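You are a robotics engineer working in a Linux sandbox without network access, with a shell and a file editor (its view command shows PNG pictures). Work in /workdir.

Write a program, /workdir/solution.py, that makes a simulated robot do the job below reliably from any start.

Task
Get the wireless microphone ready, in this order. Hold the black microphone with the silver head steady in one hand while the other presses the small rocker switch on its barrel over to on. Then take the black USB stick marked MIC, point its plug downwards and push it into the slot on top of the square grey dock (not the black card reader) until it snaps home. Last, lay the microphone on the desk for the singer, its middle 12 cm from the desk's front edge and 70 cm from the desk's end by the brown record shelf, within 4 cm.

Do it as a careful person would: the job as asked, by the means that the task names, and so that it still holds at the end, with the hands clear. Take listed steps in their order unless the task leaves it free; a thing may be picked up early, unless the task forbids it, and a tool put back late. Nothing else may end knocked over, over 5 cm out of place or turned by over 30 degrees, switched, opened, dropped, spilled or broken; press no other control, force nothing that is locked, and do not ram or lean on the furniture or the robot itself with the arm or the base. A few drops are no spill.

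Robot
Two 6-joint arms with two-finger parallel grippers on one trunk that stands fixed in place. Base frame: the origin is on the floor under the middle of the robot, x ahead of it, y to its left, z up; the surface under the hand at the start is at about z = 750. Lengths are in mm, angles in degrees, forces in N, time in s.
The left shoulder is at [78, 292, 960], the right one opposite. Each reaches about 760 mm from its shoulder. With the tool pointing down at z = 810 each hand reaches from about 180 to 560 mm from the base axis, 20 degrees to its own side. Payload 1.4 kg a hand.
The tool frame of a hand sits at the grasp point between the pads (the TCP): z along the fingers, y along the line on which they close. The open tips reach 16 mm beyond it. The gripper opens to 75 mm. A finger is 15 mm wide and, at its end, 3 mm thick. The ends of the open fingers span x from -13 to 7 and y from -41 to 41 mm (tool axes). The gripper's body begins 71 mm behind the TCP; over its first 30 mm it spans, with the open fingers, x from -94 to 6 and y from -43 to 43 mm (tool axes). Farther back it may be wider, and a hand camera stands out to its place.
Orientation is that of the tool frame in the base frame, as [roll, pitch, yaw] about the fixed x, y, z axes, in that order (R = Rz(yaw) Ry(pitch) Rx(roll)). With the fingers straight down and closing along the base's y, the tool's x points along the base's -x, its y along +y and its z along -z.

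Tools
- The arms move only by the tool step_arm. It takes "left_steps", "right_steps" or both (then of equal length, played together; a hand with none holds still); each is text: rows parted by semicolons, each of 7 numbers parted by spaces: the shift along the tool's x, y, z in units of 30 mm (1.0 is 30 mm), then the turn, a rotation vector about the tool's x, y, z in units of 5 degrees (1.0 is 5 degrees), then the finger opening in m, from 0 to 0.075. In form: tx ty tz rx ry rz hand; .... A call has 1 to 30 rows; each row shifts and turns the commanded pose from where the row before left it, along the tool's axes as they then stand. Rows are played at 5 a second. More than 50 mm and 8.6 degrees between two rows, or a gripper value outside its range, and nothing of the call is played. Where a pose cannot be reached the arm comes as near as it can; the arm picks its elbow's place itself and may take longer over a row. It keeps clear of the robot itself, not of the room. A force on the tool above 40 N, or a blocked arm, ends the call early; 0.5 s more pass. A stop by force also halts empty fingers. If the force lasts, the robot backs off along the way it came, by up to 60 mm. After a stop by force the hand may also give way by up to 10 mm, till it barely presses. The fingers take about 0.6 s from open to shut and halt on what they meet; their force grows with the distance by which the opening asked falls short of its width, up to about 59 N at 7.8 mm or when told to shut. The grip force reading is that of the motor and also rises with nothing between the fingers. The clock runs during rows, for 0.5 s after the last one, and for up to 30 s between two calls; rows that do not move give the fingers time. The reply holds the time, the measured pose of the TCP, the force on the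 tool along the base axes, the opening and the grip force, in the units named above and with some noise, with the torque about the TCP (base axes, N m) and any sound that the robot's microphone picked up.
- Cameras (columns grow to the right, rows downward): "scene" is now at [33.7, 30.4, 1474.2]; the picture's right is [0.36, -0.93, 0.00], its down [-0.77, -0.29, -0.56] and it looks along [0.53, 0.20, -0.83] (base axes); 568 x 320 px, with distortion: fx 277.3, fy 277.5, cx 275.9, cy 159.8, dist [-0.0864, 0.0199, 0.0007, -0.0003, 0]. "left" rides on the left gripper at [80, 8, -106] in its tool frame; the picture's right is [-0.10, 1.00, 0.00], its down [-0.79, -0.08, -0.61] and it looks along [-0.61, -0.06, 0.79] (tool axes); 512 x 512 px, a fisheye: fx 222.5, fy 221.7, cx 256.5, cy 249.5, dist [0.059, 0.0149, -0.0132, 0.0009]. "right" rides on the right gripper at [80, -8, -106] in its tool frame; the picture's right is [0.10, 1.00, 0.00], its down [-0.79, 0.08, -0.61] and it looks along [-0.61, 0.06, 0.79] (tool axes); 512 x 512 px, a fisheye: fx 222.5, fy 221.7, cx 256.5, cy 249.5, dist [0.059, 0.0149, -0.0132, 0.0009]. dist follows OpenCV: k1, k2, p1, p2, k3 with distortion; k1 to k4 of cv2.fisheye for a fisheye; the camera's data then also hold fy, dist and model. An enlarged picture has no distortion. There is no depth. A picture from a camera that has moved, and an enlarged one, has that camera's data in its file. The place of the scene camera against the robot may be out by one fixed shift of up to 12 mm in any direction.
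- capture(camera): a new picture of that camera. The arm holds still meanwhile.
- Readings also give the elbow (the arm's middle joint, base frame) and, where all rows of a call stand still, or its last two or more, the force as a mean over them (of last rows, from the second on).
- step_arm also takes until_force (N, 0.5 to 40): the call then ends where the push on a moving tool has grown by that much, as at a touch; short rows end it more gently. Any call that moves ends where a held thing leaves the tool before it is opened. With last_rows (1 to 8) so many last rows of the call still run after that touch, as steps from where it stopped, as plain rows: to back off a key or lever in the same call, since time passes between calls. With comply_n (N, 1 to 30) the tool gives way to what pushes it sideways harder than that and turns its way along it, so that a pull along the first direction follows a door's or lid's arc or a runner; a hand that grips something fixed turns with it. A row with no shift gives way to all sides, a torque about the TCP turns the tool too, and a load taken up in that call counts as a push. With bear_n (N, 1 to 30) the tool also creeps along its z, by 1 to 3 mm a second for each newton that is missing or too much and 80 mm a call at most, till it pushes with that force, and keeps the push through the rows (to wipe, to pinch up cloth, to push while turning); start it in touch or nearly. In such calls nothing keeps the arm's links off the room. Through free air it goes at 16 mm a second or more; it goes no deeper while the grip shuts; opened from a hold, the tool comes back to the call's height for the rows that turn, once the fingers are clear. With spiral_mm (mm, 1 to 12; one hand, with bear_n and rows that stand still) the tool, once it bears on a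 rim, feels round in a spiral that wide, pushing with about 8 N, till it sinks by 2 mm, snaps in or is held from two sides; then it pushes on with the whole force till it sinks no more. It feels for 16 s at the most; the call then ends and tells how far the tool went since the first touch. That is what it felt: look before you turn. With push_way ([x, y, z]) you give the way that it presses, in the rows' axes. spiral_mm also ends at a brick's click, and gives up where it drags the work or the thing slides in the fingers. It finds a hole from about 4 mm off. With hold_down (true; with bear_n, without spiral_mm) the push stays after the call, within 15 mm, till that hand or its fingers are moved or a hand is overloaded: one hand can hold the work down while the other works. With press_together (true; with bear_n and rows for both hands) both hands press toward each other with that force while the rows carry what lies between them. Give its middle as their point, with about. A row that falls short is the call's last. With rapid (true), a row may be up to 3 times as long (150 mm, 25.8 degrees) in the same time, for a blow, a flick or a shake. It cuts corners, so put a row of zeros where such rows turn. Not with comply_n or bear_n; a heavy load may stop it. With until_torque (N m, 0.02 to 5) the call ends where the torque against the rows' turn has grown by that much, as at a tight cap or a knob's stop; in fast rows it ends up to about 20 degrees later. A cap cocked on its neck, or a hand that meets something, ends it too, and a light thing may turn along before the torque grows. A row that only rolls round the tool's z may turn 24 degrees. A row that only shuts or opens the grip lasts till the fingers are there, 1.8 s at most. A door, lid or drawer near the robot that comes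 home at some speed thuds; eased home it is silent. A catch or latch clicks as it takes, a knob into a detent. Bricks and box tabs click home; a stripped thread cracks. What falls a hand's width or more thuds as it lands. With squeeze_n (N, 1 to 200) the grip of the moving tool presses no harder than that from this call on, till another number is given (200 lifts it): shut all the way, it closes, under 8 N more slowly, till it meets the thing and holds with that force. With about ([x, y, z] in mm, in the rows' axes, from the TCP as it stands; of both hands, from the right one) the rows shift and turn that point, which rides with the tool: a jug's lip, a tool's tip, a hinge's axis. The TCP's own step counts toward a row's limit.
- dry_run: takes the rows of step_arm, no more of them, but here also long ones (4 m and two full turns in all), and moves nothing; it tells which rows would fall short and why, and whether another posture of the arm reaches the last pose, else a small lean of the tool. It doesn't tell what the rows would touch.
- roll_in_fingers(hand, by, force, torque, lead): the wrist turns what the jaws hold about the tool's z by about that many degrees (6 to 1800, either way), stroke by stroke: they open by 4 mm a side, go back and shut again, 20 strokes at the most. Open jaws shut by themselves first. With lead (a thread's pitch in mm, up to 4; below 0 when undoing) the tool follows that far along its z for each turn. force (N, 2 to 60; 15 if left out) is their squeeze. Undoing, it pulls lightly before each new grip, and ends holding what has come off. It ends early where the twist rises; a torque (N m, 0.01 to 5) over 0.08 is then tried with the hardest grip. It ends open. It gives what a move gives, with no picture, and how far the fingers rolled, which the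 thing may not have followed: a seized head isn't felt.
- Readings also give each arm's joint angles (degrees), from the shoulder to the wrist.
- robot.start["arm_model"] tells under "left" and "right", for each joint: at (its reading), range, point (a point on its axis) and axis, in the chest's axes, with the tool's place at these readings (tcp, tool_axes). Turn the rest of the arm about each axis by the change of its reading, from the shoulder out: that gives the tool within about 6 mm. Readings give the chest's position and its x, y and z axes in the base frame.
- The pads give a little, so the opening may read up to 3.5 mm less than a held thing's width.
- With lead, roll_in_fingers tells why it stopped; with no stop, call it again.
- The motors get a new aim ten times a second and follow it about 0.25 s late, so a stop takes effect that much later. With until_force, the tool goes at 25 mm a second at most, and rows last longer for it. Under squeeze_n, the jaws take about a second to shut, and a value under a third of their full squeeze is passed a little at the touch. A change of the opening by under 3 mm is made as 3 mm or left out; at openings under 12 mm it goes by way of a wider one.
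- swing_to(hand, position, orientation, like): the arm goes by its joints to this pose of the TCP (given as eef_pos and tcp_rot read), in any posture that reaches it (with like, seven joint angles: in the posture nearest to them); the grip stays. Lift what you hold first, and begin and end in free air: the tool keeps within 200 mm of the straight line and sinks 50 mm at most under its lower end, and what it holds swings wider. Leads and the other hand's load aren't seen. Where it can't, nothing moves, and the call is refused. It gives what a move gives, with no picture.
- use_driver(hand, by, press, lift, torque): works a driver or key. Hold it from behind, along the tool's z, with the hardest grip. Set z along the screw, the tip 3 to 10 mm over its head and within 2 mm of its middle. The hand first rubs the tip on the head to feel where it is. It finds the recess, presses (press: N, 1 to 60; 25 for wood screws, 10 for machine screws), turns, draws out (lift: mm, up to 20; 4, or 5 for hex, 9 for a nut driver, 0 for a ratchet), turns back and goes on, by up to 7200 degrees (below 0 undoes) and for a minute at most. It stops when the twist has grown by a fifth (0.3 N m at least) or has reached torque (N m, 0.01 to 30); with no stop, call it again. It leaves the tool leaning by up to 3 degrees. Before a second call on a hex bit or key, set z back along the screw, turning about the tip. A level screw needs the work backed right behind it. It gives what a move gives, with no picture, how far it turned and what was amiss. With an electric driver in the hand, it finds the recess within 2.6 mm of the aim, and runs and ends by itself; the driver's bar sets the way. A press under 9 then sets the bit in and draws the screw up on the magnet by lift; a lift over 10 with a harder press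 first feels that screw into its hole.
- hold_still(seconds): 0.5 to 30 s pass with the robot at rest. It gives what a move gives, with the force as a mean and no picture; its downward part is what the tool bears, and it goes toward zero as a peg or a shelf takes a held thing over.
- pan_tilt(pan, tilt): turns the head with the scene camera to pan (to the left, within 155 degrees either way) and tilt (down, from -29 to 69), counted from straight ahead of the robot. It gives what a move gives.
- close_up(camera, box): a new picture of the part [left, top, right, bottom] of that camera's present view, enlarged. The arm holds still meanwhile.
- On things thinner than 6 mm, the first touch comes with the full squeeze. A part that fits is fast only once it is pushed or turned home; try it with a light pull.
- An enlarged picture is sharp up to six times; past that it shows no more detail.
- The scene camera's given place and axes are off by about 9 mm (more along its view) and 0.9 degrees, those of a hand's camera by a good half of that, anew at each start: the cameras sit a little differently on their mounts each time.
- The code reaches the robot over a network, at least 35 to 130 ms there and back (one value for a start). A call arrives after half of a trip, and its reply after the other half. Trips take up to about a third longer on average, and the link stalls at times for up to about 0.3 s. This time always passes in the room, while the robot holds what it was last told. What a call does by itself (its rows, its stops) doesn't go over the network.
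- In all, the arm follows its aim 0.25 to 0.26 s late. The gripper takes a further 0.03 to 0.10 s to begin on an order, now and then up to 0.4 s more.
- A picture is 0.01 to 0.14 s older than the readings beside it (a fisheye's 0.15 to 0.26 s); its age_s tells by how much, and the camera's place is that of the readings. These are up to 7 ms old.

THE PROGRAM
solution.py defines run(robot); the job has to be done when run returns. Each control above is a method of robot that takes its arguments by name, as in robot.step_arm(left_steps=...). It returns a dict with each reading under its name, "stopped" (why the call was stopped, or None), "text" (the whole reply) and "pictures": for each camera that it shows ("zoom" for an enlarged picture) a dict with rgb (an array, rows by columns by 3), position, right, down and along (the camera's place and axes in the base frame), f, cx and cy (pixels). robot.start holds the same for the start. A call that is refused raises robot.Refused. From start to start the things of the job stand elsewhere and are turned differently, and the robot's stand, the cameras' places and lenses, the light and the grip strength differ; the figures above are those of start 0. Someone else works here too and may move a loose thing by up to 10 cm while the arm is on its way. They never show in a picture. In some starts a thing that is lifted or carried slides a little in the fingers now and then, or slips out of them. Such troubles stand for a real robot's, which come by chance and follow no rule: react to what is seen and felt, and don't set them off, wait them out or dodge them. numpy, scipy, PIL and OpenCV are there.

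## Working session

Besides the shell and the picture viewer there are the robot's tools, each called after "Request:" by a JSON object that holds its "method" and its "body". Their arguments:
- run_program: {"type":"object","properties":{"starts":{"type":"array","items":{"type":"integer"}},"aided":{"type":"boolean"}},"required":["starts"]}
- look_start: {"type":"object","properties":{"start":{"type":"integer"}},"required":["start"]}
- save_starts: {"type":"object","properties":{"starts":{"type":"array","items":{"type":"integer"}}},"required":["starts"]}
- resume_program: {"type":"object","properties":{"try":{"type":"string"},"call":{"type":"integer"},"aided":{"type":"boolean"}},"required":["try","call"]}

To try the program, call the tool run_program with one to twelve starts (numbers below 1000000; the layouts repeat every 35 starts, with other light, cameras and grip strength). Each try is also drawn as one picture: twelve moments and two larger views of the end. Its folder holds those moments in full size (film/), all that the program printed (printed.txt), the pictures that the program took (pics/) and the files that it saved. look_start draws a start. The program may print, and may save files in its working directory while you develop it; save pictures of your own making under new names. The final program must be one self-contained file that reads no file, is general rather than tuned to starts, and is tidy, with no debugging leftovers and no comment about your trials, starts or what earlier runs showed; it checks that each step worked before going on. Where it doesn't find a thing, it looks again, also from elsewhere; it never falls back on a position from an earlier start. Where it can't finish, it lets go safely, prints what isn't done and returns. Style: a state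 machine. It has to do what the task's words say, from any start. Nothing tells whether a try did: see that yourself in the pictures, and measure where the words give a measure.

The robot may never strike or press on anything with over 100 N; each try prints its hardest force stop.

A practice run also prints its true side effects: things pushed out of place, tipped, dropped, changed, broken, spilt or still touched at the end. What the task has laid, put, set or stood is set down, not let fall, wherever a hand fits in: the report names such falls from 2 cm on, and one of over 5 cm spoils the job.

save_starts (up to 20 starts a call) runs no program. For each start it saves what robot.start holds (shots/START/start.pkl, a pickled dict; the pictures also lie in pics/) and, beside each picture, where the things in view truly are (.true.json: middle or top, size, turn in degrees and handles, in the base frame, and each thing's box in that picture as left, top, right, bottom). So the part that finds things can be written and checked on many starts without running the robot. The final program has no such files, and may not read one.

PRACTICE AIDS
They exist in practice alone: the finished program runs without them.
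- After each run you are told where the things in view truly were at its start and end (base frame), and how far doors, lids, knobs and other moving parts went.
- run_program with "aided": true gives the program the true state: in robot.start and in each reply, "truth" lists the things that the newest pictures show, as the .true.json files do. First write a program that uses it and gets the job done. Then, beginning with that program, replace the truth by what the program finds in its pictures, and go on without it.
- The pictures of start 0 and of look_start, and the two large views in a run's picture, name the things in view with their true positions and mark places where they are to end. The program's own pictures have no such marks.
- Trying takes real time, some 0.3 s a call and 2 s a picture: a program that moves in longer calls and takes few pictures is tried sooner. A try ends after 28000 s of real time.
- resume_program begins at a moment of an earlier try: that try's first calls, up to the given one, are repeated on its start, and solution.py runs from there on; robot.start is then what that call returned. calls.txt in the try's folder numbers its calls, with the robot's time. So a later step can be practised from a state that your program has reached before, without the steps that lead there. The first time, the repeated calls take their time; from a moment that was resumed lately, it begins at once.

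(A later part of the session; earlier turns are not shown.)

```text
truly, at the start (base frame, mm): wireless microphone middle [522.0, 101.0, 772.0], turned -135.0 degrees; microphone switch middle [516.0, 124.0, 787.0], turned to -10.0 degrees (shut -10.0, open 10.0); usb dock middle [598.0, -115.0, 767.0], turned 15.0 degrees; pitch wheel middle [382.0, -403.0, 790.0], turned to -0.0 degrees (shut -40.0, open 40.0); modulation wheel middle [361.0, -425.0, 790.0], turned to -0.0 degrees (shut 0.0, open 80.0); octave down button middle [425.0, -445.0, 807.0], slid to -0.0 (shut 0.0, open 2.0); volume slider middle [338.0, -447.0, 813.0], slid to 22.0 (shut 0.0, open 44.0); octave up button middle [405.0, -466.0, 807.0], slid to -0.0 (shut 0.0, open 2.0); usb stick middle [545.0, -240.0, 754.0], turned -65.0 degrees; midi keyboard power switch middle [382.0, -489.0, 808.0], turned to 10.0 degrees (shut -10.0, open 10.0); first octave c key middle [322.0, -477.0, 799.0], turned to -0.0 degrees (shut 0.0, open 3.0); usb stick middle [561.0, -351.0, 754.0], turned -73.0 degrees; usb stick middle [582.0, -306.0, 754.0], turned -35.0 degrees; usb stick middle [585.0, -259.0, 754.0], turned -57.0 degrees; first octave c sharp key middle [338.0, -508.0, 804.0], turned to -0.0 degrees (shut 0.0, open 3.0); first octave d key middle [305.0, -497.0, 799.0], turned to -0.0 degrees (shut 0.0, open 3.0)
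truly, at the end (base frame, mm): wireless microphone middle [379.0, -85.0, 772.0], turned -137.0 degrees; microphone switch middle [374.0, -62.0, 788.0], turned to 10.0 degrees (shut -10.0, open 10.0); usb dock middle [600.0, -114.0, 767.0], turned 18.0 degrees; first octave f key middle [272.0, -528.0, 799.0], turned to -0.0 degrees (shut 0.0, open 3.0); first octave g key middle [255.0, -547.0, 799.0], turned to -0.0 degrees (shut 0.0, open 3.0); first octave e key middle [286.0, -515.0, 799.0], turned to -0.0 degrees (shut 0.0, open 3.0); first octave f sharp key middle [289.0, -559.0, 804.0], turned to -0.0 degrees (shut 0.0, open 3.0); first octave a key middle [237.0, -566.0, 799.0], turned to -0.0 degrees (shut 0.0, open 3.0); first octave d key middle [305.0, -497.0, 799.0], turned to -0.0 degrees (shut 0.0, open 3.0); first octave g sharp key middle [270.0, -579.0, 804.0], turned to -0.0 degrees (shut 0.0, open 3.0); first octave d sharp key middle [318.0, -529.0, 804.0], turned to -0.0 degrees (shut 0.0, open 3.0); volume slider middle [338.0, -447.0, 813.0], slid to 22.0 (shut 0.0, open 44.0); first octave b key middle [219.0, -584.0, 799.0], turned to -0.0 degrees (shut 0.0, open 3.0); first octave c key middle [322.0, -477.0, 799.0], turned to -0.0 degrees (shut 0.0, open 3.0); first octave a sharp key middle [251.0, -599.0, 804.0], turned to -0.0 degrees (shut 0.0, open 3.0); first octave c sharp key middle [338.0, -508.0, 804.0], turned to -0.0 degrees (shut 0.0, open 3.0)
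truly, parts that move: microphone switch turns from -10 (shut) to 10 (open) degrees: -10 at the start, -10 to 10 on the way, 10 at the end; pitch wheel turns from -40 (shut) to 40 (open) degrees: -0 at the start, -0 to -0 on the way, -0 at the end; modulation wheel turns from 0 (shut) to 80 (open) degrees: -0 at the start, -0 to -0 on the way, -0 at the end; octave down button slides from 0 (shut) to 2 (open) mm: -0 at the start, -0 to -0 on the way, -0 at the end; volume slider slides from 0 (shut) to 44 (open) mm: 22 at the start, 22 to 22 on the way, 22 at the end; octave up button slides from 0 (shut) to 2 (open) mm: -0 at the start, -0 to -0 on the way, -0 at the end; midi keyboard power switch turns from -10 (shut) to 10 (open) degrees: 10 at the start, 10 to 10 on the way, 10 at the end; first octave c key turns from 0 (shut) to 3 (open) degrees: -0 at the start, -0 to -0 on the way, -0 at the end
done: switch the microphone on
done: plug the MIC stick into the dock
done: lay the microphone at the singer's place

start 243: the program ran to its end; ended at 401 s after 244 calls; force stops 0; side effects: none; picture: runs/105_start243/film.png
truly, at the start (base frame, mm): wireless microphone middle [522.0, 101.0, 772.0], turned -135.0 degrees; usb dock middle [612.0, -122.0, 766.0], turned 14.0 degrees; microphone receiver middle [410.0, -14.0, 754.0], turned -135.0 degrees; pitch wheel middle [382.0, -403.0, 790.0], turned to -0.0 degrees (shut -40.0, open 40.0); modulation wheel middle [361.0, -425.0, 790.0], turned to -0.0 degrees (shut 0.0, open 80.0); volume slider middle [338.0, -447.0, 813.0], slid to 22.0 (shut 0.0, open 44.0); reader cord middle [570.0, -49.0, 757.0]; usb stick middle [545.0, -240.0, 754.0], turned -65.0 degrees; octave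 down button middle [425.0, -445.0, 807.0], slid to -0.0 (shut 0.0, open 2.0); first octave c key middle [322.0, -477.0, 799.0], turned to -0.0 degrees (shut 0.0, open 3.0)
truly, at the end (base frame, mm): wireless microphone middle [368.0, -85.0, 772.0], turned -137.0 degrees; microphone switch middle [363.0, -63.0, 787.0], turned to 10.0 degrees (shut -10.0, open 10.0); usb dock middle [618.0, -119.0, 766.0], turned 17.0 degrees; first octave f key middle [272.0, -528.0, 799.0], turned to -0.0 degrees (shut 0.0, open 3.0); first octave g key middle [255.0, -547.0, 799.0], turned to -0.0 degrees (shut 0.0, open 3.0); first octave e key middle [286.0, -515.0, 799.0], turned to -0.0 degrees (shut 0.0, open 3.0); first octave a key middle [237.0, -566.0, 799.0], turned to -0.0 degrees (shut 0.0, open 3.0); first octave f sharp key middle [289.0, -559.0, 804.0], turned to -0.0 degrees (shut 0.0, open 3.0); first octave g sharp key middle [270.0, -579.0, 804.0], turned to -0.0 degrees (shut 0.0, open 3.0); first octave d key middle [305.0, -497.0, 799.0], turned to -0.0 degrees (shut 0.0, open 3.0); first octave d sharp key middle [318.0, -529.0, 804.0], turned to -0.0 degrees (shut 0.0, open 3.0); first octave b key middle [219.0, -584.0, 799.0], turned to -0.0 degrees (shut 0.0, open 3.0); first octave a sharp key middle [251.0, -599.0, 804.0], turned to -0.0 degrees (shut 0.0, open 3.0); volume slider middle [338.0, -447.0, 813.0], slid to 22.0 (shut 0.0, open 44.0); first octave c key middle [322.0, -477.0, 799.0], turned to -0.0 degrees (shut 0.0, open 3.0); first octave c sharp key middle [338.0, -508.0, 804.0], turned to -0.0 degrees (shut 0.0, open 3.0)
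truly, parts that move: pitch wheel turns from -40 (shut) to 40 (open) degrees: -0 at the start, -0 to -0 on the way, -0 at the end; modulation wheel turns from 0 (shut) to 80 (open) degrees: -0 at the start, -0 to -0 on the way, -0 at the end; volume slider slides from 0 (shut) to 44 (open) mm: 22 at the start, 22 to 22 on the way, 22 at the end; octave down button slides from 0 (shut) to 2 (open) mm: -0 at the start, -0 to -0 on the way, -0 at the end; first octave c key turns from 0 (shut) to 3 (open) degrees: -0 at the start, -0 to -0 on the way, -0 at the end; first octave f key turns from 0 (shut) to 3 (open) degrees: -0 at the start, -0 to -0 on the way, -0 at the end; first octave g key turns from 0 (shut) to 3 (open) degrees: -0 at the start, -0 to -0 on the way, -0 at the end; first octave e key turns from 0 (shut) to 3 (open) degrees: -0 at the start, -0 to -0 on the way, -0 at the end
done: switch the microphone on
done: plug the MIC stick into the dock
done: lay the microphone at the singer's place

start 244: the program ran to its end; ended at 273 s after 168 calls; force stops 0; side effects: none; picture: runs/105_start244/film.png
truly, at the start (base frame, mm): wireless microphone middle [522.0, 101.0, 772.0], turned -135.0 degrees; microphone switch middle [516.0, 124.0, 787.0], turned to -10.0 degrees (shut -10.0, open 10.0); usb dock middle [587.0, -83.0, 764.0], turned 74.0 degrees; pitch wheel middle [382.0, -403.0, 790.0], turned to -0.0 degrees (shut -40.0, open 40.0); modulation wheel middle [361.0, -425.0, 790.0], turned to -0.0 degrees (shut 0.0, open 80.0); octave down button middle [425.0, -445.0, 807.0], slid to -0.0 (shut 0.0, open 2.0); volume slider middle [338.0, -447.0, 813.0], slid to 22.0 (shut 0.0, open 44.0); octave up button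 middle [405.0, -466.0, 807.0], slid to -0.0 (shut 0.0, open 2.0); usb stick middle [545.0, -240.0, 754.0], turned -65.0 degrees; midi keyboard power switch middle [382.0, -489.0, 808.0], turned to 10.0 degrees (shut -10.0, open 10.0); first octave c key middle [322.0, -477.0, 799.0], turned to -0.0 degrees (shut 0.0, open 3.0); usb stick middle [561.0, -351.0, 754.0], turned -73.0 degrees; usb stick middle [582.0, -306.0, 754.0], turned -35.0 degrees; usb stick middle [585.0, -259.0, 754.0], turned -57.0 degrees; first octave c sharp key middle [338.0, -508.0, 804.0], turned to -0.0 degrees (shut 0.0, open 3.0); first octave d key middle [305.0, -497.0, 799.0], turned to -0.0 degrees (shut 0.0, open 3.0)
truly, at the end (base frame, mm): wireless microphone middle [369.0, -89.0, 772.0], turned 6.0 degrees; microphone switch middle [356.0, -70.0, 787.0], turned to 10.0 degrees (shut -10.0, open 10.0); usb dock middle [581.0, -92.0, 764.0], turned 71.0 degrees; first octave f key middle [272.0, -528.0, 799.0], turned to -0.0 degrees (shut 0.0, open 3.0); first octave g key middle [255.0, -547.0, 799.0], turned to -0.0 degrees (shut 0.0, open 3.0); first octave e key middle [286.0, -515.0, 799.0], turned to -0.0 degrees (shut 0.0, open 3.0); first octave a key middle [237.0, -566.0, 799.0], turned to -0.0 degrees (shut 0.0, open 3.0); first octave f sharp key middle [289.0, -559.0, 804.0], turned to -0.0 degrees (shut 0.0, open 3.0); first octave g sharp key middle [270.0, -579.0, 804.0], turned to -0.0 degrees (shut 0.0, open 3.0); first octave d key middle [305.0, -497.0, 799.0], turned to -0.0 degrees (shut 0.0, open 3.0); first octave d sharp key middle [318.0, -529.0, 804.0], turned to -0.0 degrees (shut 0.0, open 3.0); first octave b key middle [219.0, -584.0, 799.0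], turned to -0.0 degrees (shut 0.0, open 3.0); first octave a sharp key middle [251.0, -599.0, 804.0], turned to -0.0 degrees (shut 0.0, open 3.0); volume slider middle [338.0, -447.0, 813.0], slid to 22.0 (shut 0.0, open 44.0); first octave c key middle [322.0, -477.0, 799.0], turned to -0.0 degrees (shut 0.0, open 3.0); second octave c key middle [206.0, -598.0, 799.0], turned to -0.0 degrees (shut 0.0, open 3.0)
truly, parts that move: microphone switch turns from -10 (shut) to 10 (open) degrees: -10 at the start, -10 to 10 on the way, 10 at the end; pitch wheel turns from -40 (shut) to 40 (open) degrees: -0 at the start, -0 to -0 on the way, -0 at the end; modulation wheel turns from 0 (shut) to 80 (open) degrees: -0 at the start, -0 to -0 on the way, -0 at the end; octave down button slides from 0 (shut) to 2 (open) mm: -0 at the start, -0 to -0 on the way, -0 at the end; volume slider slides from 0 (shut) to 44 (open) mm: 22 at the start, 22 to 22 on the way, 22 at the end; octave up button slides from 0 (shut) to 2 (open) mm: -0 at the start, -0 to -0 on the way, -0 at the end; midi keyboard power switch turns from -10 (shut) to 10 (open) degrees: 10 at the start, 10 to 10 on the way, 10 at the end; first octave c key turns from 0 (shut) to 3 (open) degrees: -0 at the start, -0 to -0 on the way, -0 at the end
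done: switch the microphone on
done: plug the MIC stick into the dock
done: lay the microphone at the singer's place

start 245: the program ran to its end; ended at 366 s after 223 calls; force stops 0; side effects: none; picture: runs/105_start245/film.png
truly, at the start (base frame, mm): wireless microphone middle [557.0, 137.0, 772.0], turned -135.0 degrees; microphone switch middle [552.0, 159.0, 787.0], turned to -10.0 degrees (shut -10.0, open 10.0); usb dock middle [638.0, -63.0, 766.0], turned 92.0 degrees; desk front top [173.0, -315.0, 750.0], turned -135.0 degrees; pitch wheel middle [417.0, -368.0, 790.0], turned to -0.0 degrees (shut -40.0, open 40.0); modulation wheel middle [396.0, -389.0, 790.0], turned to -0.0 degrees (shut 0.0, open 80.0); volume slider middle [374.0, -412.0, 813.0], slid to 22.0 (shut 0.0, open 44.0); octave down button middle [461.0, -409.0, 807.0], slid to -0.0 (shut 0.0, open 2.0); octave up button middle [440.0, -431.0, 807.0], slid to -0.0 (shut 0.0, open 2.0); first octave c key middle [358.0, -442.0, 799.0], turned to -0.0 degrees (shut 0.0, open 3.0); midi keyboard power switch middle [418.0, -454.0, 808.0], turned to 10.0 degrees (shut -10.0, open 10.0); first octave d key middle [341.0, -462.0, 799.0], turned to -0.0 degrees (shut 0.0, open 3.0); first octave c sharp key middle [373.0, -473.0, 804.0], turned to -0.0 degrees (shut 0.0, open 3.0); first octave e key middle [322.0, -480.0, 799.0], turned to -0.0 degrees (shut 0.0, open 3.0); first octave d sharp key middle [353.0, -494.0, 804.0], turned to -0.0 degrees (shut 0.0, open 3.0); first octave f key middle [307.0, -493.0, 799.0], turned to -0.0 degrees (shut 0.0, open 3.0)
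truly, at the end (base frame, mm): wireless microphone middle [402.0, -48.0, 772.0], turned -136.0 degrees; microphone switch middle [397.0, -26.0, 787.0], turned to 10.0 degrees (shut -10.0, open 10.0); usb dock middle [642.0, -70.0, 766.0], turned 90.0 degrees; desk front top [173.0, -315.0, 750.0], turned -135.0 degrees; first octave b key middle [254.0, -548.0, 799.0], turned to -0.0 degrees (shut 0.0, open 3.0); first octave a key middle [273.0, -531.0, 799.0], turned to -0.0 degrees (shut 0.0, open 3.0); second octave c key middle [242.0, -563.0, 799.0], turned to -0.0 degrees (shut 0.0, open 3.0); first octave g key middle [291.0, -512.0, 799.0], turned to -0.0 degrees (shut 0.0, open 3.0); first octave a sharp key middle [286.0, -564.0, 804.0], turned to -0.0 degrees (shut 0.0, open 3.0); first octave g sharp key middle [305.0, -544.0, 804.0], turned to -0.0 degrees (shut 0.0, open 3.0); second octave d key middle [224.0, -583.0, 799.0], turned to -0.0 degrees (shut 0.0, open 3.0); first octave f key middle [307.0, -493.0, 799.0], turned to -0.0 degrees (shut 0.0, open 3.0); second octave c sharp key middle [257.0, -594.0, 804.0], turned to -0.0 degrees (shut 0.0, open 3.0); first octave f sharp key middle [324.0, -524.0, 804.0], turned to -0.0 degrees (shut 0.0, open 3.0); first octave e key middle [322.0, -480.0, 799.0], turned to -0.0 degrees (shut 0.0, open 3.0); second octave e key middle [205.0, -601.0, 799.0], turned to -0.0 degrees (shut 0.0, open 3.0)
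truly, parts that move: microphone switch turns from -10 (shut) to 10 (open) degrees: -10 at the start, -10 to 10 on the way, 10 at the end; pitch wheel turns from -40 (shut) to 40 (open) degrees: -0 at the start, -0 to -0 on the way, -0 at the end; modulation wheel turns from 0 (shut) to 80 (open) degrees: -0 at the start, -0 to -0 on the way, -0 at the end; volume slider slides from 0 (shut) to 44 (open) mm: 22 at the start, 22 to 22 on the way, 22 at the end; octave down button slides from 0 (shut) to 2 (open) mm: -0 at the start, -0 to -0 on the way, -0 at the end; octave up button slides from 0 (shut) to 2 (open) mm: -0 at the start, -0 to -0 on the way, -0 at the end; first octave c key turns from 0 (shut) to 3 (open) degrees: -0 at the start, -0 to -0 on the way, -0 at the end; midi keyboard power switch turns from -10 (shut) to 10 (open) degrees: 10 at the start, 10 to 10 on the way, 10 at the end
done: switch the microphone on
done: plug the MIC stick into the dock
done: lay the microphone at the singer's place
```

```bash
cd /workdir && cp dev/v.png dev/v104.png && python3 dev/ends.py 105 && for d in runs/105_*; do echo $d; cat $d/printed.txt | grep -v '^done' ; grep -ciE 'left the tool|slip|thud' $d/calls.txt; done; head -c 1500 runs/105_start235/calls.txt
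```

```text
runs/105_start234
0
runs/105_start235
0
runs/105_start236
0
runs/105_start237
0
runs/105_start238
0
runs/105_start239
0
runs/105_start240
0
runs/105_start241
press_switch: the switch has not gone over
0
runs/105_start242
0
runs/105_start243
0
runs/105_start244
0
runs/105_start245
0
1 0.8 s swing_to
2 3.0 s step_arm
3 6.4 s step_arm
4 7.2 s swing_to
5 11.0 s step_arm
6 12.2 s pan_tilt
7 13.4 s hold_still
8 13.5 s capture
9 14.0 s close_up
10 15.3 s close_up
11 17.9 s close_up
12 18.5 s close_up
13 18.9 s close_up
14 19.3 s close_up
15 24.0 s step_arm
16 25.0 s hold_still
17 25.1 s close_up
18 29.3 s step_arm
19 34.3 s step_arm
20 35.4 s hold_still
21 35.5 s close_up
22 40.5 s step_arm
23 45.2 s step_arm
24 46.3 s hold_still
25 46.3 s close_up
26 49.1 s step_arm
27 50.3 s step_arm
28 51.3 s hold_still
29 51.4 s close_up
30 53.8 s step_arm
31 55.0 s step_arm
32 57.8 s step_arm
33 58.9 s step_arm
34 59.9 s step_arm
35 60.9 s step_arm
36 61.9 s step_arm
37 62.9 s step_arm
38 64.4 s step_arm
39 65.8 s step_arm
40 67.0 s step_arm
41 68.4 s step_arm
42 70.1 s step_arm
43 72.3 s step_arm
44 75.9 s step_arm
45 77.1 s step_arm
46 82.7 s step_arm
47 83.8 s hold_still
48 83.8 s close_up
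49 85.8 s hold_still
50 85.8 s close_up
51 86.4 s close_up
52 88.5 s step_arm
53 89.6 s hold_still
54 89.7 s close_up
55 90.2 s close_up
56 92.0 s step_arm
57 93.2 s step_arm
58 94.2 s hold_still
59 94.3 s close_up
60 94.7 s close_up
61 95.9 s step_arm
62 96.9 s step_arm
63 98.7 s step_arm
64 99.6 s step_arm
65 100.6 s step_arm
66 101.6 s step_arm
67 102.6 s step_arm
68 103.6 s step_arm
69 105.7 s step_arm
70 106.8 s hold_still
71 106.9 s close_up
72 107.6 s close_up
73 109.6 s step_arm
74 115.0 s step_arm
75 116.5 s step_arm
76 120.0 s step_arm
77 122.1 s step_arm
78 123.3 s step_ar
```

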